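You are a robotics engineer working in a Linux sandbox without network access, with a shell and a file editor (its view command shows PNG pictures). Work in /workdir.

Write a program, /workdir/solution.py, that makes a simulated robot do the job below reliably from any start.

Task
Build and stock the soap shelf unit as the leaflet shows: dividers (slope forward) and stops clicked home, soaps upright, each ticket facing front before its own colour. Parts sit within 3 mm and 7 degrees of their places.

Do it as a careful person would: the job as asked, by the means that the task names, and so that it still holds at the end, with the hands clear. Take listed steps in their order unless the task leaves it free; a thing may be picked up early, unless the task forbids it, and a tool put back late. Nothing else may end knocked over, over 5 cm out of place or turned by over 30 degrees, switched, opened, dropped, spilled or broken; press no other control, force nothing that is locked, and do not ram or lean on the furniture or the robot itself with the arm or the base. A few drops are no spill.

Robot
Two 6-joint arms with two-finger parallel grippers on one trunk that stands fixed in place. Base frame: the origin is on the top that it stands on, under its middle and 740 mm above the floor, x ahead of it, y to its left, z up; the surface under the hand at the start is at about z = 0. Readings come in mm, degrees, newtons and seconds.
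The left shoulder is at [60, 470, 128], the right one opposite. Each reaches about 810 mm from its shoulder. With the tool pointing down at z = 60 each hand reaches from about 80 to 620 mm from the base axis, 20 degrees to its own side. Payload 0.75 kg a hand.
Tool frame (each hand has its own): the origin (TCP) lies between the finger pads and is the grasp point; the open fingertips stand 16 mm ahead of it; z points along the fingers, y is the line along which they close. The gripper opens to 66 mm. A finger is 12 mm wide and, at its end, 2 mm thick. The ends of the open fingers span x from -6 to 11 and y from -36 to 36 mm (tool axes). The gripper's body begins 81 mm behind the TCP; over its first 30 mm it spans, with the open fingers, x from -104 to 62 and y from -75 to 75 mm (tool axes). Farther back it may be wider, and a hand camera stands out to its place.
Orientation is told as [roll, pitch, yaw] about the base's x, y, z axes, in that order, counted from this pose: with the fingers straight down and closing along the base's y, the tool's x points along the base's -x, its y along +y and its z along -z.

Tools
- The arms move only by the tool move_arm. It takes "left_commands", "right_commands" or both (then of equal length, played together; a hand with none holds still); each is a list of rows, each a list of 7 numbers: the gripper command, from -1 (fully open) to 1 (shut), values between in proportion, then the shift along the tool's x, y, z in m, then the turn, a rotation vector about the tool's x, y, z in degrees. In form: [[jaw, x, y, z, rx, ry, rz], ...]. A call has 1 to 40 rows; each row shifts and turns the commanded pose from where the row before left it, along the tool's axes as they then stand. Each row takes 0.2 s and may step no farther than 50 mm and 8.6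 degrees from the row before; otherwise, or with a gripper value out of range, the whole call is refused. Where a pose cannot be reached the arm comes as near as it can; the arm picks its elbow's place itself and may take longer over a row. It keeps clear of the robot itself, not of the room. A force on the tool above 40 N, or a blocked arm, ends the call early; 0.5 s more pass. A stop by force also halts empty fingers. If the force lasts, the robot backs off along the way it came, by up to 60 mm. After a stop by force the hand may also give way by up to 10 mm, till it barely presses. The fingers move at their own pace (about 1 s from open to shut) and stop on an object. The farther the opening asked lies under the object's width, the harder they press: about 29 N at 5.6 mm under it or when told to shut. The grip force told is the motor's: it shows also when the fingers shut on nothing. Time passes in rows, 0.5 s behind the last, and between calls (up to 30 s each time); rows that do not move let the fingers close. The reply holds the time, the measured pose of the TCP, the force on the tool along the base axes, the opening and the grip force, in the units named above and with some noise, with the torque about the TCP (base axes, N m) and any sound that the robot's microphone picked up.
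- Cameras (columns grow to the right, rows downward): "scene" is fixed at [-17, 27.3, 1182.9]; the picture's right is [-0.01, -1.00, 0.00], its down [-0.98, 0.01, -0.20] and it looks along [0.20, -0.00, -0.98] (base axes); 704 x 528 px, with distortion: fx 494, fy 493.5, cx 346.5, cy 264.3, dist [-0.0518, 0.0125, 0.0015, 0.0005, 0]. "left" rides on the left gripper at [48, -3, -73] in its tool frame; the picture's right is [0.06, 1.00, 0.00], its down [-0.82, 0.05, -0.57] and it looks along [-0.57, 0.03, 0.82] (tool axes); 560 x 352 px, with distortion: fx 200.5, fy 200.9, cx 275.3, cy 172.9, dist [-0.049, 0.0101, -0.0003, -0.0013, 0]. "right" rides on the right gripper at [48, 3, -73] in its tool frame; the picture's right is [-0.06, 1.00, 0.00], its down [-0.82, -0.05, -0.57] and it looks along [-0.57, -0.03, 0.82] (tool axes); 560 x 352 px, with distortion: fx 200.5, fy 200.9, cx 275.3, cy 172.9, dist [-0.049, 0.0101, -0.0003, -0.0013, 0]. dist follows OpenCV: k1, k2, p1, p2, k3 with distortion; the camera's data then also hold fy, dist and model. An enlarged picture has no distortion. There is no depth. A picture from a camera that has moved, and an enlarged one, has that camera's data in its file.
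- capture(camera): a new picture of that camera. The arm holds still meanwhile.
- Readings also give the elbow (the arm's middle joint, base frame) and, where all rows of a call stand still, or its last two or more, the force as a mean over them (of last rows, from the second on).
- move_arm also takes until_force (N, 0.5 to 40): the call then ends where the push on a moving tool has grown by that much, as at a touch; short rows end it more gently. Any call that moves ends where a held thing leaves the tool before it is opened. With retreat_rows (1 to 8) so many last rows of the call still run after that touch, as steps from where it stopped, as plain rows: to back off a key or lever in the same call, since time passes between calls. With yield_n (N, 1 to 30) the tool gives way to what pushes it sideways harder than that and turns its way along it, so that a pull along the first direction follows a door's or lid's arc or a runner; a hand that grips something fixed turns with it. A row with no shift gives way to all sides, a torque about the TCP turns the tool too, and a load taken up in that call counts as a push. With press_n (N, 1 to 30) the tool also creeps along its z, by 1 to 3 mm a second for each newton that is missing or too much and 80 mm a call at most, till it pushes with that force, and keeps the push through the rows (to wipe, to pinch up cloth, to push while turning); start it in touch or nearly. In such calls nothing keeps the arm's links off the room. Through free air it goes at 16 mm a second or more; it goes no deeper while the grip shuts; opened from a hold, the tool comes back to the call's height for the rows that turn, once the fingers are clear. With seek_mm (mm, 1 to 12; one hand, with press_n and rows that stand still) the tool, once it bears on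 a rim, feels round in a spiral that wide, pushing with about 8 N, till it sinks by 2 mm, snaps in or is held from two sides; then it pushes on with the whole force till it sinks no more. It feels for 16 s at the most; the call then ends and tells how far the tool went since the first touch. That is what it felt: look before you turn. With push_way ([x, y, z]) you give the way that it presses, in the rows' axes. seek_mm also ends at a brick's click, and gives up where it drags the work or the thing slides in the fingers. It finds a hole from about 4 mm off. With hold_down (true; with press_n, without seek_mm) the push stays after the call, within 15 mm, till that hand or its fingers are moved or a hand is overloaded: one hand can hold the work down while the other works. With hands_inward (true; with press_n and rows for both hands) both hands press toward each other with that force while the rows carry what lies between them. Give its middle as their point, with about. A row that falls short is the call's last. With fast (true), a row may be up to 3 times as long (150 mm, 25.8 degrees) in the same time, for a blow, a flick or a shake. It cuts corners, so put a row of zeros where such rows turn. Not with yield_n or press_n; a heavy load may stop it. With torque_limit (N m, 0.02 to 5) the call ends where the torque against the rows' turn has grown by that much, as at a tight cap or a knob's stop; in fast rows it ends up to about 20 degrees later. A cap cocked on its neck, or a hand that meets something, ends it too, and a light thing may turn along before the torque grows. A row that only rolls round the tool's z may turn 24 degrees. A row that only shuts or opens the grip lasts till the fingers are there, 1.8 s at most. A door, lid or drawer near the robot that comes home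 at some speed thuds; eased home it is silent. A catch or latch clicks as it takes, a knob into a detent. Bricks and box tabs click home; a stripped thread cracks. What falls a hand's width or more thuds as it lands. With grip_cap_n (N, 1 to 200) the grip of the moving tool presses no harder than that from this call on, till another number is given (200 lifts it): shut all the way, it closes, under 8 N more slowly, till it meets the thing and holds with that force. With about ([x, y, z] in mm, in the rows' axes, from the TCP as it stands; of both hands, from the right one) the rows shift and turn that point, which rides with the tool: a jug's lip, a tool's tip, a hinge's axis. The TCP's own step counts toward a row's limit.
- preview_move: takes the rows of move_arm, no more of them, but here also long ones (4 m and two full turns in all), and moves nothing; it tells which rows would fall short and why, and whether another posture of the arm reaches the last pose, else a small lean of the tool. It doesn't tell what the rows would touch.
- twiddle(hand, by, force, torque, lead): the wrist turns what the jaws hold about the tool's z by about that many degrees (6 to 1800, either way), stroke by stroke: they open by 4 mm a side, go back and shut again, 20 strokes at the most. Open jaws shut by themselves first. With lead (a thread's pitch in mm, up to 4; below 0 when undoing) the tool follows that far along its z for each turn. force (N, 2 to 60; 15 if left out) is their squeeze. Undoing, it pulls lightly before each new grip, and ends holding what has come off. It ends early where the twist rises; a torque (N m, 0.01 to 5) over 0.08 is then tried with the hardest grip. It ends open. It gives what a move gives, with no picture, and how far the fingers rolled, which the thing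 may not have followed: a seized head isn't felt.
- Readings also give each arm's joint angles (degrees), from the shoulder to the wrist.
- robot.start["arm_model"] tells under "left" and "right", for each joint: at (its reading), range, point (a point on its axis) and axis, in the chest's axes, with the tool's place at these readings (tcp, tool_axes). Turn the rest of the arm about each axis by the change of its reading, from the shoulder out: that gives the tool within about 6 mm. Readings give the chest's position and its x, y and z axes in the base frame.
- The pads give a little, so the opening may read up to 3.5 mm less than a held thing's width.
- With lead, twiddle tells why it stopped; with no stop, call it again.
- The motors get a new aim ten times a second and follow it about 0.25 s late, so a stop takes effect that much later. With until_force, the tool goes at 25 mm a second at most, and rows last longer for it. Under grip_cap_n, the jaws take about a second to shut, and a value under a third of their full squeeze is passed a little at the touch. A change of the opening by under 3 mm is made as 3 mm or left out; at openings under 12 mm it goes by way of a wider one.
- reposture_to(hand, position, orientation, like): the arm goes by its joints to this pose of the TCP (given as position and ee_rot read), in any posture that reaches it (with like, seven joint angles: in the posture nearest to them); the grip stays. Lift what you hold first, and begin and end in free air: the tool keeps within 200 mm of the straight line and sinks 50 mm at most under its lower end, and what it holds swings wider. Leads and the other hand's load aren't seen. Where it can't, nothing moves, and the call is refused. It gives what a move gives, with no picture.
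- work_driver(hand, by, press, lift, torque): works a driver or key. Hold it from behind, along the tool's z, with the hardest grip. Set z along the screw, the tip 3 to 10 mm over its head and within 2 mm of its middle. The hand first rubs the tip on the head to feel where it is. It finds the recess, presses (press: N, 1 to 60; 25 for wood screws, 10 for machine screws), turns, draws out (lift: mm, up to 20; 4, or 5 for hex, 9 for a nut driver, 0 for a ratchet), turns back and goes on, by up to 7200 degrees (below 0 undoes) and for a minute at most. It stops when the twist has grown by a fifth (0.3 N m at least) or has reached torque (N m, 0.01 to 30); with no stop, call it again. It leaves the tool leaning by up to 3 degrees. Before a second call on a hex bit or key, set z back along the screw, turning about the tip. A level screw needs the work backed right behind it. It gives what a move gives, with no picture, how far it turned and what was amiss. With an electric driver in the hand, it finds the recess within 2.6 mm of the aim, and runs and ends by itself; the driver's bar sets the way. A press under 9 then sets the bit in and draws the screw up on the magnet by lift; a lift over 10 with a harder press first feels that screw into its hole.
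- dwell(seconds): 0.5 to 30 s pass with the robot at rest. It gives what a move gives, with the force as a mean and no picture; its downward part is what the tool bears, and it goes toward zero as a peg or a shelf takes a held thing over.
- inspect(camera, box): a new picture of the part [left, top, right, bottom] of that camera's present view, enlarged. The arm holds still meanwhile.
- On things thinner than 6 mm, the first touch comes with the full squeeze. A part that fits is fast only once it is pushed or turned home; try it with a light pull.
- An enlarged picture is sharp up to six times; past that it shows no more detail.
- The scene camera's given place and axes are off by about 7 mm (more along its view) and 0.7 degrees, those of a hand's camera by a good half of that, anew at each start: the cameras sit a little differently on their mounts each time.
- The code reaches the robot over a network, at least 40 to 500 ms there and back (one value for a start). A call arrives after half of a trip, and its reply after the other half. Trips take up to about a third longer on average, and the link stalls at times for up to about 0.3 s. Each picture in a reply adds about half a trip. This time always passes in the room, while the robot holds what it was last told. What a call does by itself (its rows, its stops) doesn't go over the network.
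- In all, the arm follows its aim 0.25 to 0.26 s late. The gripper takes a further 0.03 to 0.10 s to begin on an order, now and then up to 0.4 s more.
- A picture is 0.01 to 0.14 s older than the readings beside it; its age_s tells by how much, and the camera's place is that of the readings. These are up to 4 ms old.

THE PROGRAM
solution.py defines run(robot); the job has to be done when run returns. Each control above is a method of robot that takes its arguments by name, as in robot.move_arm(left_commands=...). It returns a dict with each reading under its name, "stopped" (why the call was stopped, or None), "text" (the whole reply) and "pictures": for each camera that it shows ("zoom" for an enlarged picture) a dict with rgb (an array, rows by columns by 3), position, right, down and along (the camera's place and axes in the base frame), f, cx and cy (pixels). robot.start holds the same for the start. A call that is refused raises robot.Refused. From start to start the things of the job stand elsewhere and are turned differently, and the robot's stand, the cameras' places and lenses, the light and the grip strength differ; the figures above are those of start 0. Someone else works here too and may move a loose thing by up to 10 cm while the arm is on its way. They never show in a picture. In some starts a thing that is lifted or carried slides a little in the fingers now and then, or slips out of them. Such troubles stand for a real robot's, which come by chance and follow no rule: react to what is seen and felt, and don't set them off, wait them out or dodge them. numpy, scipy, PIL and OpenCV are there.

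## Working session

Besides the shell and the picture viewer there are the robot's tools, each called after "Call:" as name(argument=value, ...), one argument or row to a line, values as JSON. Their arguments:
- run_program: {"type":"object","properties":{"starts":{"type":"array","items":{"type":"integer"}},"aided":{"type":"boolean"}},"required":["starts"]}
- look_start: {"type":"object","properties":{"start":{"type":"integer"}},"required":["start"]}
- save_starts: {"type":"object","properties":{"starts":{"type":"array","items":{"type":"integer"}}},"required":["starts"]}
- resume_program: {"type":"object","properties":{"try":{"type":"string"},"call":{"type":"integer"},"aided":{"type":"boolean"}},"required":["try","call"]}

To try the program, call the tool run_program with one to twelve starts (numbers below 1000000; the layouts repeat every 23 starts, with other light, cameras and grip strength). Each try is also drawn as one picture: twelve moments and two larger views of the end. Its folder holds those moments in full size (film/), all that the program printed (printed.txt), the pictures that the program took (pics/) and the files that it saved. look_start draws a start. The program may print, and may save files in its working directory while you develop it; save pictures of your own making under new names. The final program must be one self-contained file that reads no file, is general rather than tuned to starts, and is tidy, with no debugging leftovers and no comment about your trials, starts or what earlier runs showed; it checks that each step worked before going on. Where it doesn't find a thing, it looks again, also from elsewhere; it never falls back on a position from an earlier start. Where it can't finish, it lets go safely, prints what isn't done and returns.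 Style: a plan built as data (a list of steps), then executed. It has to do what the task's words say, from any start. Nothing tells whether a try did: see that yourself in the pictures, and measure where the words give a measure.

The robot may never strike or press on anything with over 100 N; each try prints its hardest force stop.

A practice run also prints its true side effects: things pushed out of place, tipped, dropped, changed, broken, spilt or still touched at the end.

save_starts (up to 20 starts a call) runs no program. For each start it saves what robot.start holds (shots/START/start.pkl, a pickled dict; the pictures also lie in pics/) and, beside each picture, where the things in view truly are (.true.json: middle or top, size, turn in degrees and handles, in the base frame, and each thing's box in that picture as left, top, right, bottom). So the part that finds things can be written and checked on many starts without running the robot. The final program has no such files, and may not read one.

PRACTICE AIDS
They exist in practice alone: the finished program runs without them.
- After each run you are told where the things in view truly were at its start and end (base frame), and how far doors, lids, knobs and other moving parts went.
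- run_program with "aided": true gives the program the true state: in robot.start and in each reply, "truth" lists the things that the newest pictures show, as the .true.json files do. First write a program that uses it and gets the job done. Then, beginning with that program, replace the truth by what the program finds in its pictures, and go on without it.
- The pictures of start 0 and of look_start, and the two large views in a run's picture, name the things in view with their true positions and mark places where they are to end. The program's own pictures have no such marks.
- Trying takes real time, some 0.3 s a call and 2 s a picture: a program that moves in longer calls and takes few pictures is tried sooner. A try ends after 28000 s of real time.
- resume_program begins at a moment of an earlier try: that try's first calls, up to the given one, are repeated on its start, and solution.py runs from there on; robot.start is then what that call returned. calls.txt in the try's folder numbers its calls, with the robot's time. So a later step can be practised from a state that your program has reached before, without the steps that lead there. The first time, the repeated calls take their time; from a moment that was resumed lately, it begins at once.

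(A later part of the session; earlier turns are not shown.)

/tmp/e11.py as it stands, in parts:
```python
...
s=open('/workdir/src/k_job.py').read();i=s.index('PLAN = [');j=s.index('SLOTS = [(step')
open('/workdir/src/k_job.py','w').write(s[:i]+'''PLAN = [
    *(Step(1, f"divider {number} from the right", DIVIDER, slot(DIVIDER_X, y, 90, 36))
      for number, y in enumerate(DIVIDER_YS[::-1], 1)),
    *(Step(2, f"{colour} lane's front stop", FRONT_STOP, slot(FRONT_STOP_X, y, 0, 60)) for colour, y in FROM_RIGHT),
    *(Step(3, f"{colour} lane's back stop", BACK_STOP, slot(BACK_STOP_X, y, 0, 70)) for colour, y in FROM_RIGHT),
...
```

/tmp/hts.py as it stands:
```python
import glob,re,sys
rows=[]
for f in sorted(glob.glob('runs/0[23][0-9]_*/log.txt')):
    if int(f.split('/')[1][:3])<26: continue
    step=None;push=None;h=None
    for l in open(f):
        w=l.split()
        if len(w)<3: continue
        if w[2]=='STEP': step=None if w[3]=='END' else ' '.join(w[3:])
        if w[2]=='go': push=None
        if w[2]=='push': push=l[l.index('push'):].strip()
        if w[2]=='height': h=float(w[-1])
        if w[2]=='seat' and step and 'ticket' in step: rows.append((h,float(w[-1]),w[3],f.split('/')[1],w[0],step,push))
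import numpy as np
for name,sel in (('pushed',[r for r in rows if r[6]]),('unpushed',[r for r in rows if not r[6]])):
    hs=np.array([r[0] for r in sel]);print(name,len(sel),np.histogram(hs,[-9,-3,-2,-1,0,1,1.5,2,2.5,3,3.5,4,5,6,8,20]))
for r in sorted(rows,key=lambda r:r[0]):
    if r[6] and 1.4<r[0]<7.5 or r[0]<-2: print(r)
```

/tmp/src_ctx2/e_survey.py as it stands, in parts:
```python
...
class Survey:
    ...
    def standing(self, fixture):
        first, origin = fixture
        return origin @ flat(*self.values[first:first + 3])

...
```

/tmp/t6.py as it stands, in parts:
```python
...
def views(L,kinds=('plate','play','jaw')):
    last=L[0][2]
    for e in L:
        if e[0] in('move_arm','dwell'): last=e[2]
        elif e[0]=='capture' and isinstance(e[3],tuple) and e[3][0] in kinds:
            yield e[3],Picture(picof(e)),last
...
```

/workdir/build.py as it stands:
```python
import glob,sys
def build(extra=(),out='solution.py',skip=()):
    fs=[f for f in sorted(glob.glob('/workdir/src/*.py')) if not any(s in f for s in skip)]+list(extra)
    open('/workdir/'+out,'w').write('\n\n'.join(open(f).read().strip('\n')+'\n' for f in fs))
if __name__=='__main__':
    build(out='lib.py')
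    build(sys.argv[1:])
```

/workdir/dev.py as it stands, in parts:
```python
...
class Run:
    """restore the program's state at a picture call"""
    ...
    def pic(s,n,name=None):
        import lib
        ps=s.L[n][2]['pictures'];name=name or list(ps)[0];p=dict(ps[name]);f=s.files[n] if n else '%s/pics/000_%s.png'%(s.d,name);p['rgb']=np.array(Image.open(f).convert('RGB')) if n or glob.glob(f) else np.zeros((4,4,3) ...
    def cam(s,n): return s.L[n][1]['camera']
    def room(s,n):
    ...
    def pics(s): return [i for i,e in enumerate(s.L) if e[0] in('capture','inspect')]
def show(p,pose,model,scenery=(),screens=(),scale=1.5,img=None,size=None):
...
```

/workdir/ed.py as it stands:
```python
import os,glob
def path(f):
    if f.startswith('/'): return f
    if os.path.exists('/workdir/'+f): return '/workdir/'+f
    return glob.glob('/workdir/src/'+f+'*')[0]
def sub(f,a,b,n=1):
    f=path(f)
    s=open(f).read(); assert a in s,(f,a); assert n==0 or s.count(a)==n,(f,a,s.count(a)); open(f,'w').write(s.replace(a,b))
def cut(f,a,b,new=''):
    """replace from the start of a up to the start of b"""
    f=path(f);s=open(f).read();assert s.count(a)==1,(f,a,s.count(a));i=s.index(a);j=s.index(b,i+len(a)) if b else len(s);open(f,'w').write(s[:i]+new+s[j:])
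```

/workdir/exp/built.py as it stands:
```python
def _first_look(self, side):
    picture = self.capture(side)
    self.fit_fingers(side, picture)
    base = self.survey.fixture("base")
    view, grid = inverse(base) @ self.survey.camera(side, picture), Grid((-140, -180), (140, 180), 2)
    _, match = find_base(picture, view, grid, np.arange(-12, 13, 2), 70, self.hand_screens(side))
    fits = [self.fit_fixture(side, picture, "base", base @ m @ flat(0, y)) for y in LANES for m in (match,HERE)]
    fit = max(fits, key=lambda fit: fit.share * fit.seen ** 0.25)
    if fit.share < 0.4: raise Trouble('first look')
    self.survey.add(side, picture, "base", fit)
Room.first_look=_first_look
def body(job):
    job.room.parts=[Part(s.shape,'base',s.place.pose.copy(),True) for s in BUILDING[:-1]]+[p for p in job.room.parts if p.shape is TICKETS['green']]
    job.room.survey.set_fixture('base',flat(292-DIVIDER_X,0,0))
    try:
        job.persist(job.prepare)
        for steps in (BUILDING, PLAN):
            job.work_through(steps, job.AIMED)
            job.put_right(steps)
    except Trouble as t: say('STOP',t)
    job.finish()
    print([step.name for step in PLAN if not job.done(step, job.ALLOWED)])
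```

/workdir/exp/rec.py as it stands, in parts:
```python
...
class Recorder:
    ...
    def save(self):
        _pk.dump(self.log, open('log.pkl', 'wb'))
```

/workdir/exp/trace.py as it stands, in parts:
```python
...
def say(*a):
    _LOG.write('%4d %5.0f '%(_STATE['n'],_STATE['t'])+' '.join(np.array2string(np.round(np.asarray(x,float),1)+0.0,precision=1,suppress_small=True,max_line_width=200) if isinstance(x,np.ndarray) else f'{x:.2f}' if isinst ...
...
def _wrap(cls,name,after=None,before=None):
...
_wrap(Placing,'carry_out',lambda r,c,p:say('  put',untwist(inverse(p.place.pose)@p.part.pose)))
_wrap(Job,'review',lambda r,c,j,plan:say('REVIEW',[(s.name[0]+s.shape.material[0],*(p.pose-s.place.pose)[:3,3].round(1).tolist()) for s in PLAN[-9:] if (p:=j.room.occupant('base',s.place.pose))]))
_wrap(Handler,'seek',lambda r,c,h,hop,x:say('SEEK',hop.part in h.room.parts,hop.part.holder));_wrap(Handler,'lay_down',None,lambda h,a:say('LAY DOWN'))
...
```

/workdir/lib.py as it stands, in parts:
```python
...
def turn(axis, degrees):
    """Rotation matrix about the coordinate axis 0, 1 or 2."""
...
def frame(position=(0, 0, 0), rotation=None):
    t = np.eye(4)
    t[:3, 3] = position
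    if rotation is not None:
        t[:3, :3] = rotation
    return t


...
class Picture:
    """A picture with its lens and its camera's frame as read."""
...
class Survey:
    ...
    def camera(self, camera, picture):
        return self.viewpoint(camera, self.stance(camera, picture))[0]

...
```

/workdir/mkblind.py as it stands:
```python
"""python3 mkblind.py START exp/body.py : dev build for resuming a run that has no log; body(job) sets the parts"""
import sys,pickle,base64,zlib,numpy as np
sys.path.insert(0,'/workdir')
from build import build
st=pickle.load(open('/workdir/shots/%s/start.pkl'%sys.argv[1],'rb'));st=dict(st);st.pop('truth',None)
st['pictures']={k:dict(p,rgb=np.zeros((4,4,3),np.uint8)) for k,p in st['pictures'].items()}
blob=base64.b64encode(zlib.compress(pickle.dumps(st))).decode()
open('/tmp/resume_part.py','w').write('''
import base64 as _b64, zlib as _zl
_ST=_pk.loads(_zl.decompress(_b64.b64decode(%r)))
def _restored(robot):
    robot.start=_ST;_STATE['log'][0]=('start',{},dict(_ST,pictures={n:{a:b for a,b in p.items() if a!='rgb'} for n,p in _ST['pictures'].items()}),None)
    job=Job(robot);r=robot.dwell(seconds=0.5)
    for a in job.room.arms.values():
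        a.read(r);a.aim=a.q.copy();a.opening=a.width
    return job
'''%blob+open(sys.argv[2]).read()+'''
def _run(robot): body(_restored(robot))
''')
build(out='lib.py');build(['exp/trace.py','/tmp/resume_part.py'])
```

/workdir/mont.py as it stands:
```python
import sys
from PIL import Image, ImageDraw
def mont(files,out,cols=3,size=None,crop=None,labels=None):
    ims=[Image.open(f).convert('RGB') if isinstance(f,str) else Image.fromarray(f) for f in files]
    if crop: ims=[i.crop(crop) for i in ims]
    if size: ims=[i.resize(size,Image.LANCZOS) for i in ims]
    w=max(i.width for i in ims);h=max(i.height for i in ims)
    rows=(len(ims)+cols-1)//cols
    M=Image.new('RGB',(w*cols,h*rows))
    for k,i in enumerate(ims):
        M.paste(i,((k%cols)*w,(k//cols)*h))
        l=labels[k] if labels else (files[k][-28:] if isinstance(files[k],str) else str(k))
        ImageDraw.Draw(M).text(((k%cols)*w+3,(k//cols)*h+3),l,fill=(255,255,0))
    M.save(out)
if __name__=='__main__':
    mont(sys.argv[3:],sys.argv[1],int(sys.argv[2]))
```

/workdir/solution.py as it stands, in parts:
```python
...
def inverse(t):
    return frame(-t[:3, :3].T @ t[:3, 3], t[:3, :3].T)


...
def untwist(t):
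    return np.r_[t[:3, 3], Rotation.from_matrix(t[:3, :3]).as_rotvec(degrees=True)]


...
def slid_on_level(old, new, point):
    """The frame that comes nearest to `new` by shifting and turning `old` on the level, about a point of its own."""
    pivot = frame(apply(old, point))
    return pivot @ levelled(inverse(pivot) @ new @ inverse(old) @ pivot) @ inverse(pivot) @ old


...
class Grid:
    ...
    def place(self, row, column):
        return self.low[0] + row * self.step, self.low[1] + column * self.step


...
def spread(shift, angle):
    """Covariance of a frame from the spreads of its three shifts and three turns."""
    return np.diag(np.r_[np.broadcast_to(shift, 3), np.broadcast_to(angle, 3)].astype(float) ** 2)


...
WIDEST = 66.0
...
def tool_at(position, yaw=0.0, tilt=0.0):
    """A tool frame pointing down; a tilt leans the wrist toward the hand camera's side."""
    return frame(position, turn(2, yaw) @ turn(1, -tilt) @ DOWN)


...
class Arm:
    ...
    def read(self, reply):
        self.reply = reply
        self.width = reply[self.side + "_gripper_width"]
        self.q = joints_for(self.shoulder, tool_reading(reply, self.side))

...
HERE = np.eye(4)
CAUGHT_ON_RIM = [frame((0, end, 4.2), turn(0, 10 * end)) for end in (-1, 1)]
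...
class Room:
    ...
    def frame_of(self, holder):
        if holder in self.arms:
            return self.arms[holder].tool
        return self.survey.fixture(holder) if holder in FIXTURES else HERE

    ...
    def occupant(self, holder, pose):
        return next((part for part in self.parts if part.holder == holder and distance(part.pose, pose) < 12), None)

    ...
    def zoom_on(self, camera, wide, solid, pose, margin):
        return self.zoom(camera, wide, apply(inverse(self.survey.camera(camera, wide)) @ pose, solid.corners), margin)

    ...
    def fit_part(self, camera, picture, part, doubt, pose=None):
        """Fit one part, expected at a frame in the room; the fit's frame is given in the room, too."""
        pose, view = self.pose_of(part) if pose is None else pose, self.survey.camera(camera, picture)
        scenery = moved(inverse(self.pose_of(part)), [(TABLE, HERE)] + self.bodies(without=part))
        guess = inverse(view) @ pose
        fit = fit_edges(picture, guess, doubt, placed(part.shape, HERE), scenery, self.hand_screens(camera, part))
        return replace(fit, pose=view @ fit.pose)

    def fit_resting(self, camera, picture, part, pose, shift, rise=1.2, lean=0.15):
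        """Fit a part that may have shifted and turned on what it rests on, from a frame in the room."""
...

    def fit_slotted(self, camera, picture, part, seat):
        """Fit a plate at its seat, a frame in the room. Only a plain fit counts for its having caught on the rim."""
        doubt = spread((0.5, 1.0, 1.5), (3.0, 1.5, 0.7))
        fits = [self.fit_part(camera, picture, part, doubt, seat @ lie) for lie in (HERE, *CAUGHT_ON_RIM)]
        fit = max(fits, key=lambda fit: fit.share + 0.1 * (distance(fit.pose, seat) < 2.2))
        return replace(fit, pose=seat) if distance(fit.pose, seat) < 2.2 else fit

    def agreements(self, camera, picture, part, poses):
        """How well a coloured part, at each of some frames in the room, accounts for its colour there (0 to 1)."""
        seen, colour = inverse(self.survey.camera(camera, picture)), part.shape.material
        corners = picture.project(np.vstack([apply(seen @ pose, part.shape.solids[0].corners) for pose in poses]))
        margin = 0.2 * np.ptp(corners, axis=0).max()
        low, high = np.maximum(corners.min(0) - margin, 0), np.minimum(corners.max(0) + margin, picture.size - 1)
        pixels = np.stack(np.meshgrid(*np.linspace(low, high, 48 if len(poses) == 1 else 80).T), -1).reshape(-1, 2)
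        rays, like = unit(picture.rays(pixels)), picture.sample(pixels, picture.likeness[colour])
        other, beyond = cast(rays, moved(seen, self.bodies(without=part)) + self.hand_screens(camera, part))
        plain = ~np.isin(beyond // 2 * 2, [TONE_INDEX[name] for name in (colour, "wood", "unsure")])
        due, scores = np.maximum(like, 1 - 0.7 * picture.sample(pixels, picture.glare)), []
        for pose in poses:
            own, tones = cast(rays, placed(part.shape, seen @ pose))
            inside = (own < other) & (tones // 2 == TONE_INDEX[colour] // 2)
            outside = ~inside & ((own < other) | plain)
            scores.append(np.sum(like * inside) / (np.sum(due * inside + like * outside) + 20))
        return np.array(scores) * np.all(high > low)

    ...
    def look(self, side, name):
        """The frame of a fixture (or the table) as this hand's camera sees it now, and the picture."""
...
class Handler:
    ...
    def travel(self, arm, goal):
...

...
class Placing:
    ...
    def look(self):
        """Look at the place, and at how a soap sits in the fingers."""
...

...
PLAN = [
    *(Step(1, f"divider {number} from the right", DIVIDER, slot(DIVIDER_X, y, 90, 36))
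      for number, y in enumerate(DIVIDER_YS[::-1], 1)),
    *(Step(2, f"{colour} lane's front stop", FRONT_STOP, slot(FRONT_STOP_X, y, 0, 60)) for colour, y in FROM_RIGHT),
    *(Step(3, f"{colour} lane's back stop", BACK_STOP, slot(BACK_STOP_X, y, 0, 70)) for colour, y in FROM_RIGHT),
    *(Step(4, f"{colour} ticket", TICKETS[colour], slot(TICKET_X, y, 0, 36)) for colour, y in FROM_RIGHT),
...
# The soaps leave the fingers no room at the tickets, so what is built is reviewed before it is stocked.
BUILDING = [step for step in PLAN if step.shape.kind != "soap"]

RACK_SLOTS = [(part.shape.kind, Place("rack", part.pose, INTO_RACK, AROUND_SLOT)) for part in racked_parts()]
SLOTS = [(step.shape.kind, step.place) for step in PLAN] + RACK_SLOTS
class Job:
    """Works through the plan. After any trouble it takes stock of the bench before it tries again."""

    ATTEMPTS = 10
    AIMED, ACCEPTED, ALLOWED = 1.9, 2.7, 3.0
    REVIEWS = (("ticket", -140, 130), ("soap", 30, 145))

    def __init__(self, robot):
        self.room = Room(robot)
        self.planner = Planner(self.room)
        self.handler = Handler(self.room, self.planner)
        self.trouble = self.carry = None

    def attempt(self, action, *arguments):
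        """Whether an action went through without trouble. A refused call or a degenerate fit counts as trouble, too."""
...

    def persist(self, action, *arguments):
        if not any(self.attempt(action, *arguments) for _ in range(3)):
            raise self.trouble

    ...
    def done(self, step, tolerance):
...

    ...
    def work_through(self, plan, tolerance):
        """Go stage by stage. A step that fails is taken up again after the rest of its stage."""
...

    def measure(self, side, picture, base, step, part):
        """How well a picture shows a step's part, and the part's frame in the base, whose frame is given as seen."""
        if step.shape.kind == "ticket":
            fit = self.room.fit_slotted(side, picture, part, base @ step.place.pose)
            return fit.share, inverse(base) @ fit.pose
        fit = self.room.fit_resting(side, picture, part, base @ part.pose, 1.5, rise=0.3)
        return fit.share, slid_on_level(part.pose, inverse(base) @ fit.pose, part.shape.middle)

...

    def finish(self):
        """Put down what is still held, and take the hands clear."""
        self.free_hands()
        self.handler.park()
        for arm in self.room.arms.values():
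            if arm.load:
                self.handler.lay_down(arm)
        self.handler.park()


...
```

```bash
cd /workdir && sed -i "s/rows.append((h,/rows.append((h if h is not None else float(w[-1]),/; s/if w\[2\]=='go': push=None/if w[2]=='go': push=h=None/" /tmp/hts.py && python3 /tmp/hts.py | cut -c1-220
```

```text
pushed 184 (array([ 0,  0,  1, 53, 54, 16, 10,  7,  6,  4,  6,  3,  3, 10, 11]), array([-9. , -3. , -2. , -1. ,  0. ,  1. ,  1.5,  2. ,  2.5,  3. ,  3.5,
        4. ,  5. ,  6. ,  8. , 20. ]))
unpushed 27 (array([0, 0, 0, 0, 3, 2, 4, 6, 9, 3, 0, 0, 0, 0, 0]), array([-9. , -3. , -2. , -1. ,  0. ,  1. ,  1.5,  2. ,  2.5,  3. ,  3.5,
        4. ,  5. ,  6. ,  8. , 20. ]))
(1.44, 0.72, 'True', '037_start105', '373', 'orange ticket', 'push 5 [0.1 0.1 1.  0.1 0.  0. ] [3.2 3.9 6.7]')
(1.46, 1.46, 'True', '026_start60', '392', 'orange ticket', 'push 5 [ 0.   0.3  1.2  0.1 -0.1 -0.1] [3.3 3.4 4.7]')
(1.48, 1.49, 'True', '032_start92', '365', 'orange ticket', 'push 5 [ 0.4  0.   1.1 -0.1  0.   0.1] [-0.1  0.7  4.8]')
(1.6, 1.73, 'True', '029_start77', '460', 'green ticket', 'push 5 [ 0.4 -0.6  2.   0.2  0.1  0.2] [-1.6 -1.6  4.5]')
(1.71, 1.22, 'True', '037_start111', '394', 'green ticket', 'push 5 [ 1.  -0.5  5.7  0.3  0.7  0. ] [-3.3  7.   2. ]')
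(1.73, 1.48, 'True', '037_start106', '445', 'pink ticket', 'push 5 [ 0.9  0.2  1.7  0.1  0.2 -0.2] [2.1 2.3 6.1]')
(1.78, 1.46, 'True', '037_start91', '601', 'green ticket', 'push 5 [ 2.4  0.4  4.2 -0.3  0.5  0.1] [0.6 2.7 4.3]')
(1.79, 2.24, 'True', '037_start89', '603', 'orange ticket', 'push 5 [ 0.4  0.1  1.7  0.   0.  -0.1] [ 4.6  6.2 10.9]')
(1.83, 1.62, 'True', '032_start84', '409', 'green ticket', 'push 5 [1.3 0.  5.8 0.4 0.6 0. ] [ 1.2 -1.1  4.7]')
(1.92, 2.1, 'True', '032_start82', '502', 'orange ticket', 'push 5 [ 0.3 -0.2  1.4  0.1  0.1  0. ] [1.3 2.1 6. ]')
(1.95, 3.22, 'True', '032_start81', '441', 'pink ticket', 'push 5 [ 0.4 -0.6  2.4  0.1  0.1  0. ] [-2.9  6.9  3.8]')
(1.96, 2.03, 'True', '032_start87', '381', 'orange ticket', 'push 5 [-0.1  0.   2.1  0.1 -0.2  0. ] [4.7 8.3 5.8]')
(1.97, 1.33, 'True', '032_start83', '594', 'orange ticket', 'push 5 [ 0.1 -0.4  2.5  0.   0.2  0.1] [-3.7 11.1  1.4]')
(2.26, 2.2, 'True', '032_start83', '616', 'orange ticket', 'push 5 [ 0.3  0.3  1.1  0.  -0.1 -0.2] [2.4 7.  5.4]')
(2.37, 2.28, 'True', '032_start81', '393', 'orange ticket', 'push 5 [-0.5 -0.5  3.3  0.1  0.1  0. ] [-1.7  1.2  3.7]')
(2.37, 2.34, 'True', '037_start89', '627', 'pink ticket', 'push 5 [ 0.6 -0.4  2.9  0.1 -0.1  0. ] [  5.3 -16.6   6.7]')
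(2.41, 2.41, 'True', '026_start63', '570', 'orange ticket', 'push 5 [ 0.   0.1  0.5  0.  -0.1  0.1] [-3.5 -7.6  8.3]')
(2.43, 2.43, 'True', '026_start63', '615', 'green ticket', 'push 5 [ 1.2 -0.5  6.   0.2  0.6 -0.1] [0.  2.6 3. ]')
(2.47, 2.47, 'True', '026_start61', '363', 'orange ticket', 'push 5 [ 0.  -0.1  0.   0.   0.   0. ] [-1.1 -2.2 10.7]')
(2.47, 4.79, 'True', '029_start77', '436', 'pink ticket', 'push 5 [ 0.3 -0.5  2.1  0.1  0.   0. ] [-1.2 -0.5  7.4]')
(2.52, 2.36, 'True', '037_start106', '423', 'orange ticket', 'push 5 [-0.1  0.   1.   0.1  0.   0. ] [3.1 4.6 6.1]')
(2.53, 4.71, 'True', '029_start71', '483', 'green ticket', 'push 5 [ 1.5 -0.7  6.   0.2  0.5  0.1] [ 0.4 -3.6  4.1]')
(2.56, 2.43, 'True', '037_start109', '422', 'green ticket', 'push 5 [ 0.5 -0.2  3.   0.   0.  -0.1] [ 0.9 -5.5  5. ]')
(2.62, 2.62, 'True', '026_start61', '408', 'green ticket', 'push 5 [ 0.1  0.1  0.2 -0.1  0.   0. ] [ 2.  -2.6 12.9]')
(2.65, 3.05, 'True', '031_start71', '47', 'pink ticket', 'push 5 [ 1.2 -0.4  3.   0.1  0.1  0.1] [ 1.1 -7.   5.1]')
(2.67, 2.55, 'True', '029_start64', '356', 'orange ticket', 'push 5 [ 0.2  0.1  1.2  0.  -0.1 -0.1] [2.5 8.  5.9]')
(3.04, 3.86, 'True', '037_start106', '469', 'green ticket', 'push 5 [-0.3  0.3  2.5  0.   0.1  0. ] [ 3.2 -7.6  6.5]')
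(3.15, 3.24, 'True', '037_start108', '379', 'orange ticket', 'push 5 [ 1.6  0.6  4.1 -0.3  0.5  0. ] [0.7 2.3 5.9]')
(3.43, 3.46, 'True', '029_start76', '384', 'orange ticket', 'push 5 [0.  0.1 0.1 0.  0.  0. ] [ 1.9 -6.5 12.5]')
(3.48, 3.71, 'True', '029_start78', '387', 'orange ticket', 'push 5 [ 1.3  0.   3.1 -0.1  0.5  0. ] [2.4 3.5 5.8]')
(3.53, 3.21, 'True', '032_start86', '429', 'green ticket', 'push 5 [0.  0.1 0.1 0.  0.  0. ] [ 2.5 -3.5 11.5]')
(3.55, 3.97, 'True', '037_start107', '446', 'pink ticket', 'push 5 [0.  0.  0.4 0.1 0.  0.1] [ 0.  -0.6  9.8]')
(3.63, 3.45, 'True', '029_start64', '404', 'green ticket', 'push 5 [0.1 0.1 0.1 0.1 0.  0. ] [ 0.6 -1.1 11.3]')
(3.66, 3.66, 'False', '026_start57', '363', 'orange ticket', 'push 5 [0.  0.  0.  0.1 0.  0. ] [ 0.   1.3 10.9]')
(3.72, 3.99, 'True', '032_start80', '388', 'orange ticket', 'push 5 [-0.1 -0.1  0.1  0.   0.   0.1] [ 2.2  3.5 14.6]')
(3.93, 3.87, 'True', '029_start74', '345', 'pink ticket', 'push 5 [0.  0.1 0.  0.  0.  0. ] [ 0.4 -2.9 11.9]')
(4.54, 4.61, 'True', '037_start89', '572', 'orange ticket', 'push 5 [ 0.9 -0.7  3.4  0.2  0.5  0. ] [-1.5  8.2  1. ]')
(4.67, 5.2, 'True', '036_start97', '81', 'orange ticket', 'push 5 [-0.2  0.1  0.2  0.  -0.1  0. ] [ 1.8  5.5 14.2]')
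(4.79, 4.79, 'False', '026_start63', '555', 'orange ticket', 'push 5 [-0.1  0.   0.  -0.1 -0.1  0. ] [-1.2 -1.  11.6]')
(5.07, 5.07, 'False', '026_start41', '368', 'orange ticket', 'push 5 [ 0.   0.   0.1 -0.1 -0.1 -0.1] [ 0.4 -0.8 10.5]')
(5.96, 1.51, 'False', '032_start87', '435', 'green ticket', 'push 5 [0.2 0.2 0.2 0.  0.1 0. ] [-3.3  7.9  9.4]')
(5.97, 5.74, 'False', '029_start70', '324', 'orange ticket', 'push 5 [-1.   0.6  1.6 -0.2 -0.2  0. ] [ 2.1 -5.3  6.3]')
(6.04, 1.73, 'False', '029_start73', '411', 'pink ticket', 'push 5 [ 0.6 -0.4  0.9  0.1  0.2 -0.1] [-0.3 -3.3  9.1]')
(6.31, 4.78, 'False', '037_start89', '557', 'orange ticket', 'push 5 [ 1.1  0.   2.1  0.2  0.5 -0.1] [-2.1  9.4  2.5]')
(6.5, 6.48, 'False', '037_start91', '586', 'green ticket', 'push 5 [ 0.6  0.   0.4 -0.1  0.1  0.1] [-2.7 -5.1  9.1]')
(7.31, 7.53, 'False', '032_start86', '392', 'pink ticket', 'push 5 [ 0.1  0.1  0.1 -0.1  0.   0. ] [  4.4 -10.2  16.1]')
```

```bash
cd /workdir && cp -r src /tmp/src_run37 && python3 - <<'E'
from ed import sub,cut
cut('h_room','    def fit_slotted(','    def agreements(','''    def fit_slotted(self, camera, wide, part, seat):
        """Fit a plate at its seat, a frame in the room. It has caught on the slot's rim only if it plainly slants."""
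        picture = self.zoom_on(camera, wide, part.shape.solids[0], seat, 14)
        doubt, fits = spread((0.5, 1.0, 1.5), (3.0, 1.5, 0.7)), []
        for lie in (HERE, *CAUGHT_ON_RIM):
            fit = self.fit_part(camera, picture, part, doubt, seat @ lie)
            level = abs(untwist(inverse(seat) @ fit.pose)[3]) < 5
            fits.append((fit.share + 0.15, replace(fit, pose=seat)) if level else (fit.share, fit))
        return max(fits, key=lambda scored: scored[0])[1]

''')
cut('k_job','    def measure(','    def finish(','''    def standing(self, kind):
        """The steps for one kind of part, each with the part that stands in its place."""
        pairs = [(step, self.room.occupant("base", step.place.pose)) for step in PLAN if step.shape.kind == kind]
        return [(step, part) for step, part in pairs if part]

    def view_base(self, offset):
        """Look with an open hand from an offset to the base. Gives the hand, the base's frame and the picture."""
        base = self.room.frame_of("base")
        arm = self.room.arms["left" if base[1, 3] > 30 else "right"]
        arm.opening = WIDEST
        self.handler.travel(arm, tool_at(base[:3, 3] + offset))
        return arm.side, *self.room.look(arm.side, "base")

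    def review_tickets(self):
        """See from the front how each ticket stands, since no click tells of it."""
        for step, part in self.standing("ticket"):
            side, base, picture = self.view_base((-140, step.place.pose[1, 3], 130))
            fit = self.room.fit_slotted(side, picture, part, base @ step.place.pose)
            part.home = fit.share > 0.4
            part.pose = inverse(base) @ fit.pose if part.home else step.place.pose

    def review_soaps(self):
        """Measure the soaps from above, each in the better of two views."""
        shares = {part: 0.45 for _, part in self.standing("soap")}
        for y in (-35, 35):
            side, base, picture = self.view_base((30, y, 145))
            for part in shares:
                fit = self.room.fit_resting(side, picture, part, base @ part.pose, 1.5, rise=0.3)
                if fit.share > shares[part]:
                    shares[part] = fit.share
                    part.pose = slid_on_level(part.pose, inverse(base) @ fit.pose, part.shape.middle)

    def put_right(self, plan, review):
        """Review the work and set right what is off, asking a little less each time, until a review finds nothing."""
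        for tolerance in np.linspace(self.AIMED + 0.3, self.ACCEPTED, 3):
            self.persist(review)
            if all(self.done(step, tolerance) for step in plan):
                return
            self.work_through(plan, tolerance)
        self.persist(review)

''')
sub('k_job','''    REVIEWS = (("ticket", -140, 130), ("soap", 30, 145))
''','')
sub('k_job','''BUILDING = [step for step in PLAN if step.shape.kind != "soap"]
''','''BUILDING = [step for step in PLAN if step.shape.kind != "soap"]
STOCKING = [step for step in PLAN if step.shape.kind == "soap"]
''')
sub('k_job','''        for steps in (BUILDING, PLAN):
            job.work_through(steps, job.AIMED)
            job.put_right(steps)
''','''        for steps, review in ((BUILDING, job.review_tickets), (STOCKING, job.review_soaps)):
            job.work_through(steps, job.AIMED)
            job.put_right(steps, review)
''')
sub('k_job','''    def persist(self, action, *arguments):
        if not any(self.attempt(action, *arguments) for _ in range(3)):''','''    def persist(self, action):
        if not any(self.attempt(action) for _ in range(3)):''')
t=open('exp/trace.py').read()
a=t.index("_wrap(Job,'review'");b=t.index('\n',a)
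t=t[:a]+"""for _n,_s in (('review_tickets',BUILDING[-3:]),('review_soaps',STOCKING)): _wrap(Job,_n,lambda r,c,j,_s=_s:say('REVIEW',[(s.name[0]+s.shape.material[0],*(p.pose-s.place.pose)[:3,3].round(1).tolist(),int(p.home)) for s in _s if (p:=j.room.occupant('base',s.place.pose))]))"""+t[b:]
open('exp/trace.py','w').write(t)
t=open('exp/built.py').read()
t=t.replace('''        for steps in (BUILDING, PLAN):
            job.work_through(steps, job.AIMED)
            job.put_right(steps)
''','''        job.work_through(BUILDING, job.AIMED)
        job.put_right(BUILDING, job.review_tickets)
''')
open('exp/built.py','w').write(t)
E
python3 mkblind.py 97 exp/built.py && python3 -c "import ast;ast.parse(open('solution.py').read())" && awk 'length>120' src/*.py
```

```text
(no output)
```

Call:
resume_program(
  try="033_start97",
  call=335,
)

```text
start 97: the program ran to its end; ended at 729 s after 97 calls; force stops 0; side effects: none; picture: runs/038_start97/film.png
truly, at the start (base frame, mm): green price ticket middle [155.0, 255.0, 23.0], turned -87.0 degrees; green soap carton middle [433.0, -110.0, 42.0], turned 81.0 degrees; green soap carton middle [420.0, -194.0, 42.0], turned -174.0 degrees; pink price ticket middle [159.0, 191.0, 23.0], turned -87.0 degrees; pink soap carton middle [120.0, -11.0, 42.0], turned 113.0 degrees; pink soap carton middle [335.0, -236.0, 42.0], turned 178.0 degrees; orange price ticket middle [152.0, 319.0, 23.0], turned -87.0 degrees; orange soap carton middle [248.0, -243.0, 42.0], turned -134.0 degrees; orange soap carton middle [351.0, -376.0, 42.0], turned -130.0 degrees; divider middle [285.0, 263.0, 35.0], turned -177.0 degrees; divider middle [321.0, 265.0, 35.0], turned -177.0 degrees; divider middle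 [357.0, 267.0, 35.0], turned -177.0 degrees; divider middle [393.0, 269.0, 35.0], turned -177.0 degrees; front stop middle [192.0, 321.0, 23.0], turned -87.0 degrees; back stop middle [239.0, 324.0, 36.0], turned -87.0 degrees; front stop middle [195.0, 258.0, 23.0], turned -87.0 degrees
truly, at the end (base frame, mm): green price ticket middle [226.0, 64.0, 26.0], turned -90.0 degrees; green soap carton middle [433.0, -110.0, 42.0], turned 81.0 degrees; green soap carton middle [420.0, -194.0, 42.0], turned -174.0 degrees; pink price ticket middle [226.0, 0.0, 26.0], turned -90.0 degrees; pink soap carton middle [120.0, -11.0, 42.0], turned 113.0 degrees; pink soap carton middle [335.0, -236.0, 42.0], turned 178.0 degrees; orange price ticket middle [226.0, -64.0, 26.0], turned -90.0 degrees; orange soap carton middle [248.0, -243.0, 42.0], turned -134.0 degrees; orange soap carton middle [351.0, -376.0, 42.0], turned -130.0 degrees; divider middle [292.0, -96.0, 38.0], turned -90.0 degrees; divider middle [292.0, -32.0, 38.0], turned -90.0 degrees; divider middle [292.0, 32.0, 38.0], turned -90.0 degrees; divider middle [292.0, 96.0, 38.0], turned -90.0 degrees; front stop middle [255.0, 64.0, 26.0], turned -90.0 degrees; back stop middle [323.0, 64.0, 39.0], turned -90.0 degrees; front stop middle [255.0, 0.0, 26.0], turned -90.0 degrees
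['front orange soap', 'front green soap', 'front pink soap', 'back orange soap', 'back green soap', 'back pink soap']
```

```bash
cd /workdir && awk '$1>=57' runs/038_start97/log.txt | grep -E "STEP|REVIEW|TROUBLE|part ticket|HOP|seat|RECOVER|ACROSS|put|push|go " | cut -c1-160; python3 - <<'E'
from dev import *
import lib
r=Run('038_start97');ims=[]
for n in [n for n in r.pics() if r.L[n][0]=='inspect' and n>57]:
    R=r.room(n);p=lib.Picture(r.pic(n));V=lib.inverse(R.survey.camera(r.cam(n),p))
    im=show(p,V,[],size=460) if 0 else cv2.resize(r.pic(n)['rgb'],(460,300),interpolation=cv2.INTER_AREA);ims.append(im);print(n,p.size,p.focal)
Image.fromarray(np.vstack([np.hstack(ims[:3]),np.hstack(ims[3:6])])).save('/tmp/v.png')
E
```

```text
  58   665   part ticket [ 0.3  3.6  4.6 10.7  0.2 -0.1] 114 0.98 0.99 
  58   665   part ticket [-0.1 -1.  -0.5 -0.8 -0.3  0.2] 32 0.21 0.26 
  58   665   part ticket [ 0.2  2.7  0.   1.   0.2 -0.1] 123 1.00 1.00 
  61   668   part ticket [ 0.2  0.7 -0.1  0.   0.8  0.2] 106 1.00 1.00 
  61   668   part ticket [ 0.2  2.3 -3.8  9.8  0.6  0.1] 106 1.00 1.00 
  61   668   part ticket [ 0.2 -1.  -4.  -9.8  0.5  0.3] 106 1.00 1.00 
  64   672   part ticket [0.3 0.5 0.3 0.2 0.6 0.3] 106 1.00 1.00 
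  64   672   part ticket [ 0.2  2.  -3.4  9.9  0.5  0.2] 106 1.00 1.00 
  64   672   part ticket [ 0.3 -1.1 -3.6 -9.6  0.3  0.4] 106 1.00 1.00 
  64   672 REVIEW [('oo', 0.2, 3.7, 4.7, 1), ('pp', -0.0, 0.0, 0.0, 1), ('gg', -0.0, -0.0, 0.0, 1)]
  64   672 STEP orange ticket
  65   672 HOP right base [-56.9 -60.3] -> base [-57.1 -64. ] 3/14/-0 yaw 90 0.04
  68   683   go [-0.4 -0.3 -1.7 -0.2  0.  -0.1]
  70   685   go [-0.9 -0.2 -0.3  0.  -0.1  0.2]
  76   693   go [-0.3  1.5  3.4  0.6 -0.3  0.1]
  79   699   go [-0.3  0.8 -1.5  0.1  0.1 -0.1]
  81   701   go [-0.7 -0.1 -0.2 -0.2  0.1 -0.1]
  82   702   push 5 [ 0.   0.5  2.3 -0.1  0.  -0.1] [ 0.5  6.1 11.2]
  84   704   seat True (0, 0) 0.93
  86   708   go [ 0.3  1.1  4.3  0.4 -0.3 -0.1]
  87   708   part ticket [ 0.  -0.1 -0.2  0.2 -0.1  0. ] 89 1.00 1.00 
  87   708   put [0. 0. 0. 0. 0. 0.]
  87   708 STEP END orange ticket
  90   713   part ticket [ 0.1  0.1  0.1 -0.2  0.6 -0.1] 106 1.00 1.00 
  90   713   part ticket [ 0.1  1.7 -3.7  9.7  0.3 -0.2] 106 1.00 1.00 
  90   713   part ticket [  0.1  -1.5  -3.7 -10.    0.3   0. ] 106 1.00 1.00 
  93   717   part ticket [0.1 0.7 0.1 0.  0.6 0.2] 106 1.00 1.00 
  93   717   part ticket [ 0.1  2.3 -3.6  9.9  0.4  0.2] 106 1.00 1.00 
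  93   717   part ticket [ 0.2 -0.9 -3.8 -9.8  0.4  0.3] 106 1.00 1.00 
  96   721   part ticket [0.2 0.4 0.1 0.1 0.9 0.2] 106 1.00 1.00 
  96   721   part ticket [ 0.2  2.  -3.6  9.9  0.6  0.1] 105 0.99 0.99 
  96   721   part ticket [ 0.3 -1.2 -3.8 -9.7  0.5  0.2] 106 1.00 1.00 
  96   721 REVIEW [('oo', -0.0, 0.0, 0.0, 1), ('pp', 0.0, 0.0, 0.0, 1), ('gg', 0.0, -0.0, 0.0, 1)]
58 [560 350] [1372.2 1372.2]
61 [560 350] [1372.2 1372.2]
64 [560 350] [1400.8 1400.8]
90 [560 350] [1372.2 1372.2]
93 [560 350] [1400.8 1400.8]
96 [560 350] [1400.8 1400.8]
```

View /tmp/v.png

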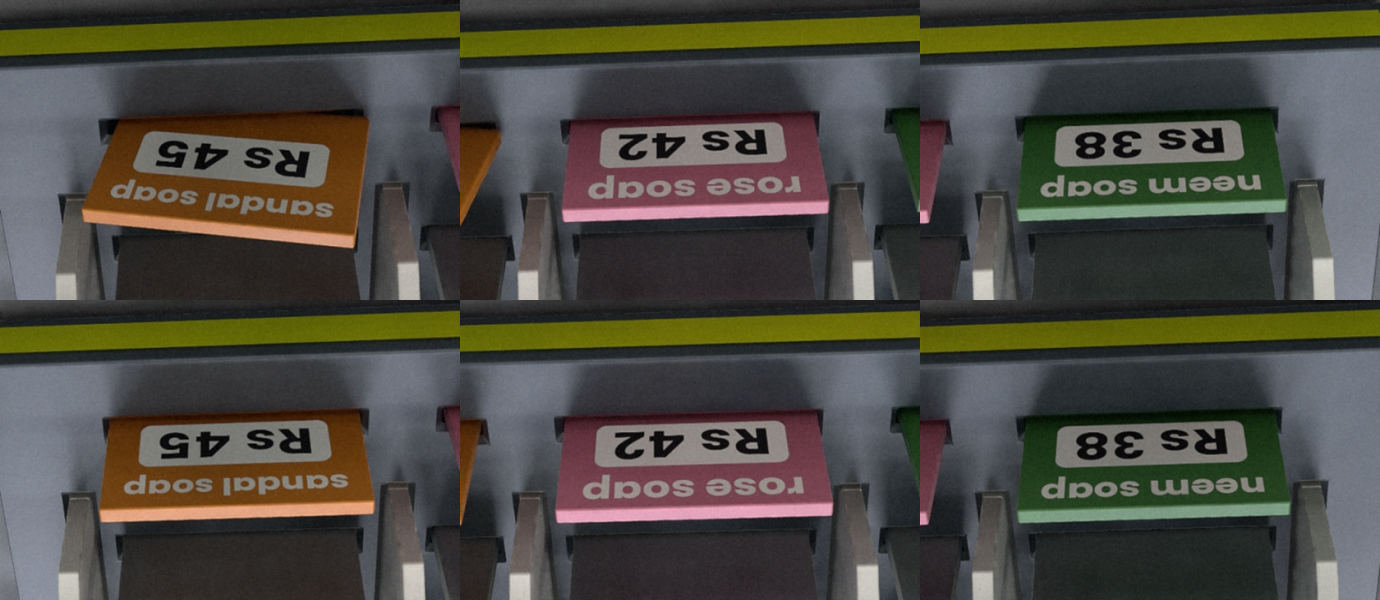

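```bash
cd /workdir && python3 - <<'E'
from ed import sub
sub('h_room','frame((0, end, 4.2), turn(0, 10 * end))','frame((0, 3 * end, 4.5), turn(0, 10 * end))')
E
awk '$1>=318 && $1<=356' runs/037_start89/log.txt | grep -v "side " | cut -c1-150; echo ...; awk '$1>=356 && $1<=506' runs/037_start89/log.txt | grep -E "seat|!!|push|height" | cut -c1-150 | awk '/seat/{print; next} /!!/{print} /push (5|34)/{print}'
```

```text
 319   581   settle 3 [ 2.1 -0.5  4.   0.2 -0.2  0.2] -> [0.2 0.4 2.1 0.2 0.5 0.3]
 322   585   jaw 0 4.00 30.80 [ 1.2 -1.   0.9  0.   0.   0.1]
 323   587   go [0.  0.8 3.5 0.2 0.  0. ]
 323   587   held [0.  1.1 4.  0.3 0.  0. ]
 324   593   travel [-0.4 -1.4 -5.  -0.4  0.2  0.2]
 325   593   fit right base [-0.1  0.   0.  -0.1  0.1  0. ] 689 0.60
 326   596   go [-0.5 -0.3 -1.3 -0.2 -0.1  0. ]
 327   596   fit right base [ 0.  -0.1  0.2  0.   0.   0. ] 563 0.61
 328   598   settle 1 [ 0.1 -1.2 -1.  -0.1 -0.2 -0.1] -> [-0.1 -0.1 -0.3  0.2 -0.2  0.2]
 329   600   go [ 0.2 -0.8 -5.4 -0.7  0.   0.2]
 330   601   push 5 [ 0.   0.1  0.   0.1 -0.1  0.2] [ 5.6  4.2 14.9]
 331   601   fit right base [-0.1  0.2  0.2  0.   0.   0. ] 510 0.65
 331   601   height 7.92 -> 8.16
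 332   602   seat False (0, 0) 8.21
 333   604   go [ 1.1  2.   1.9  0.  -0.1  0.2]
 334   606   go [0.6 1.3 1.9 0.2 0.  0. ]
 337   614   fit right base [-0.1  0.  -0.2  0.   0.   0. ] 701 0.62
 339   614   fit left base [ 0.9  0.2  0.  -0.1 -0.1  0.1] 1344 0.71
 339   614   ACROSS back stop [0. 0. 0. 0. 0. 0.] 
 341   622   fit right base [-0.1  0.  -0.1 -0.1  0.   0. ] 714 0.62
 342   625   go [-1.9  0.4 -1.6 -0.2  0.4 -0.1]
 343   625   fit right base [-0.1  0.1  0.2  0.   0.   0. ] 553 0.60
 343   625   settle 0 [-1.1 -0.8 -1.  -0.2  0.3  0. ] -> [-1.1 -0.8 -1.  -0.2  0.3  0. ]
 344   628   go [-1.7 -0.6 -5.6 -0.6  0.6  0. ]
 345   629   push 5 [ 0.2  0.  -0.1  0.  -0.2  0.3] [ 6.   3.3 15.8]
 346   629   fit right base [-0.2 -0.1  0.1  0.   0.   0. ] 509 0.66
 346   629   height 8.15 -> 8.28
 347   630   seat False (0, 0) 8.20
 348   632   go [ 1.8 -0.3  3.5 -0.1 -0.2  0.1]
 349   634   go [ 1.1  0.6  2.4  0.  -0.1  0. ]
 352   641   fit right base [-0.1  0.1  0.1  0.   0.   0. ] 710 0.62
 354   641   fit left base [ 0.3  0.  -0.1 -0.1  0.   0. ] 1322 0.71
 354   641   ACROSS back stop [0. 0. 0. 0. 0. 0.] 
 356   649   fit right base [-0.1  0.1  0.   0.   0.   0. ] 724 0.65
...
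 360   656   push 5 [ 0.1  0.   0.1  0.  -0.1  0.1] [ 2.9  0.  14.4]
 362   658   seat False (0, 2) 8.26
 376   685   push 5 [ 0.2  0.1 -0.1  0.  -0.2  0.3] [ 1.3 -1.2 12.4]
 378   687   seat False (0, -2) 8.45
 392   714   push 5 [ 0.1 -0.2  0.   0.1 -0.2  0.4] [ 1.1 -0.2 11.5]
 394   716   seat False (1.5, 0) 8.30
 408   743   push 5 [ 0.1 -0.3  0.1 -0.2 -0.2  0.3] [ 3.8  1.4 14.3]
 410   744   seat False (-1.5, 0) 8.72
 433   790   push 5 [ 0.2  0.3  0.  -0.1 -0.1  0.1] [ 6.9  2.9 15.4]
 435   791   seat False (0, 0) 8.36
 451   820   push 5 [ 0.2 -0.1  0.  -0.1 -0.2  0.3] [ 0.8 -1.3 14. ]
 453   822   seat False (0, 0) 8.80
 467   849   push 5 [ 0.2  1.   0.   0.  -0.2  0.1] [ 6.4  3.7 14. ]
 469   851   seat False (0, 2) 8.64
 483   878   push 5 [ 0.1  0.4  0.  -0.1  0.   0.1] [-0.4 -4.6 10.1]
 485   879   seat False (0, -2) 8.55
 499   906   push 5 [ 2.8  0.2  4.1 -0.2  0.3  0. ] [2.3 2.3 4.9]
 502   909   !! None snap []
 503   910   seat True (1.5, 0) -0.12
```

```bash
cd /workdir && awk '$1>=224 && $1<=273' runs/037_start107/log.txt | grep -v "side " | cut -c1-150
```

```text
 224   386   travel [ 0.9  0.1  0.2 -0.1  0.2  0.3]
 225   386   fit left base [ 0.2  0.6  0.2 -0.1  0.1 -0.2] 474 0.60
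 226   389   go [ 0.6  0.5 -0.4  0.3  0.1  0.1]
 227   389   fit left base [-0.1  0.2 -0.2  0.   0.1 -0.1] 461 0.62
 227   389   settle 0 [0.3 0.  0.7 0.3 0.  0.1] -> [0.3 0.  0.7 0.3 0.  0.1]
 228   391   go [0.2 0.4 0.  0.1 0.1 0. ]
 229   392   push 5 [ 0.4 -0.3  1.3  0.   0.   0. ] [ 2.1 -5.8 10.9]
 230   392   fit left base [-0.1 -0.2 -0.2  0.  -0.1  0.1] 416 0.67
 230   392   height 1.20 -> 0.33
 231   394   push 12 [ 0.  -0.3  0.  -0.1  0.   0. ] [-3.2  9.6 14.2]
 232   395   push 18 [-0.1 -0.1  0.   0.   0.   0. ] [ 1.5 -2.2 22.7]
 233   396   push 24 [-0.1  0.   0.1  0.   0.   0.1] [  6.8 -17.8  34.8]
 234   397   push 29 [0.  0.  0.1 0.  0.  0. ] [  5.6 -12.7  36.9]
 235   398   !! stopped in row 2 (left hand): the force on the tool passed its limit at 40 N (the readings are from after the stop); the commanded pos
 235   398   push 34 [ 0.2  0.2 -0.3 -0.1  0.  -0.1] [-3.7  7.7 -1.9]
 236   399   seat False (0, 0) 1.32
 237   401   !! None pop []
 237   401   go [ -2.6   3.9 -10.2   1.1   0.4  -0.2]
 238   403   go [-2.1  2.9 -9.6  1.7  0.3 -0.3]
 241   409   fit left base [-1.6  1.4  0.2  0.   0.1  0. ] 566 0.64
 243   409   fit right base [-2.5 -0.5 -0.3 -0.1  0.3  0.3] 1240 0.69
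 243   409   ACROSS front stop [0. 0. 0. 0. 0. 0.] 
 245   416   fit left base [-1.1  1.1  0.2  0.   0.1 -0.1] 578 0.65
 246   419   go [ -2.1   3.2 -11.    1.    0.3   0. ]
 247   419   fit left base [-1.1  0.7  0.2  0.   0.1 -0.1] 457 0.60
 249   422   settle 2 [ -2.4   3.  -11.    1.    0.3  -0.1] -> [ 0.1  0.7 -3.1 -0.3 -0.4  0. ]
 250   424   go [-0.6  2.6 -5.8  0.6 -0.1  0. ]
 251   425   push 5 [ 0.1  0.   0.1 -0.1  0.   0. ] [-6.  17.1  3.5]
 252   425   fit left base [-0.9  0.3 -0.2 -0.1  0.1  0. ] 410 0.61
 252   425   height 8.16 -> 8.85
 253   426   seat False (0, 0) 9.15
 254   428   go [-1.2  2.5 -0.5  0.4 -0.1  0.2]
 255   430   go [-0.9  1.6 -1.   0.7  0.1  0.2]
 258   436   fit left base [-0.7  0.7  0.   0.   0.2  0. ] 505 0.61
 260   436   fit right base [-0.5 -0.2  0.   0.1  0.1  0.1] 1271 0.70
 260   436   ACROSS front stop [0. 0. 0. 0. 0. 0.] 
 262   443   fit left base [-0.6  0.5 -0.2 -0.1  0.2  0. ] 498 0.61
 263   446   go [-0.4  2.2 -5.4  0.4  0.2  0. ]
 264   446   fit left base [-0.5  0.4 -0.2 -0.1  0.1 -0.1] 442 0.59
 266   449   settle 2 [-0.7  1.7 -5.1  0.4  0.  -0.1] -> [-0.3  1.  -0.7 -0.2 -0.1  0.1]
 267   451   go [ 0.3  1.6 -3.6  0.1 -0.1  0. ]
 268   452   push 5 [ 0.1 -0.4  3.7  0.2  0.2  0. ] [-2.9  5.9  1.7]
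 269   452   fit left base [-0.5  0.3 -0.2  0.  -0.1  0. ] 421 0.66
 269   452   height 2.41 -> 2.33
 270   454   !! None snap []
 270   454   push 12 [-0.6 -0.2  2.1  0.2 -0.1  0.1] [  3.6 -10.1  14.7]
 271   454   seat True (0, 2) 0.37
 272   456   jaw 13 12.70 0.00 [-1.1 -0.8 -1.1  0.3 -0.3  0. ]
 273   458   go [-0.1  0.9  1.  -0.1 -0.1  0.2]
 273   458   put [0. 0. 0. 0. 0. 0.]
 273   458 STEP END pink lane's front stop
 273   458 STEP green lane's front stop
```

```bash
cd /workdir && python3 - <<'E'
import pickle,glob,collections,re
L=pickle.load(open('runs/037_start107/log.pkl','rb'))
for n in range(226,238): print(n,L[n][0],L[n][2].get('heard'),[l for l in L[n][2].get('text','').split('\n') if 'hear' in l or 'snap' in l])
C=collections.Counter()
for f in sorted(glob.glob('runs/0[23][0-9]_*/log.pkl')):
    if int(f.split('/')[1][:3])<26: continue
    L=pickle.load(open(f,'rb'))
    for n,e in enumerate(L):
        h=e[2].get('heard')
        if h:
            C[e[0],str(h)]+=1
            if e[0]!='move_arm' or 'pop' in str(h): print(f.split('/')[1],n,e[0],h)
print(C)
O=collections.Counter()
for f in sorted(glob.glob('runs/0[23][0-9]_*/log.txt')):
    if int(f.split('/')[1][:3])<26: continue
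    seq=[];step=''
    for l in open(f):
        if ' STEP ' in l: step=l
        m=re.search(r'seat (True|False) (\(.*\))',l)
        if m and 'soap' not in step:
            seq.append(m[2])
            if m[1]=='True':
                O[len(seq),m[2]]+=1;seq=[]
print(sorted(O.items()))
E
```

```text
226 move_arm None []
227 capture None []
228 move_arm None []
229 move_arm None []
230 capture None []
231 move_arm None []
232 move_arm None []
233 move_arm None []
234 move_arm None []
235 move_arm None []
236 move_arm None []
237 move_arm pop []
027_start63 121 move_arm pop
027_start63 124 move_arm pop
037_start107 237 move_arm pop
Counter({('move_arm', 'snap'): 481, ('move_arm', 'pop'): 3, ('move_arm', 'thud'): 2})
[((1, '(0, 0)'), 750), ((2, '(0, 0)'), 28), ((3, '(0, 2)'), 5), ((4, '(0, -2)'), 3), ((4, '(0, 0)'), 1), ((5, '(0, 0)'), 1), ((5, '(1.5, 0)'), 1), ((6, '(-1.5, 0)'), 1), ((7, '(0, 0)'), 1), ((11, '(1.5, 0)'), 2)]
```

```bash
cd /workdir && python3 - <<'E'
from ed import sub
sub('k_job','(0, -2), (1.5, 0), (-1.5, 0))\nAROUND_LANE','(0, -2), (1.8, 0), (-1.8, 0), (3.5, 0), (-3.5, 0))\nAROUND_LANE')
E
python3 build.py exp/trace.py && python3 -c "import ast;ast.parse(open('solution.py').read())"
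```

```text
(no output)
```

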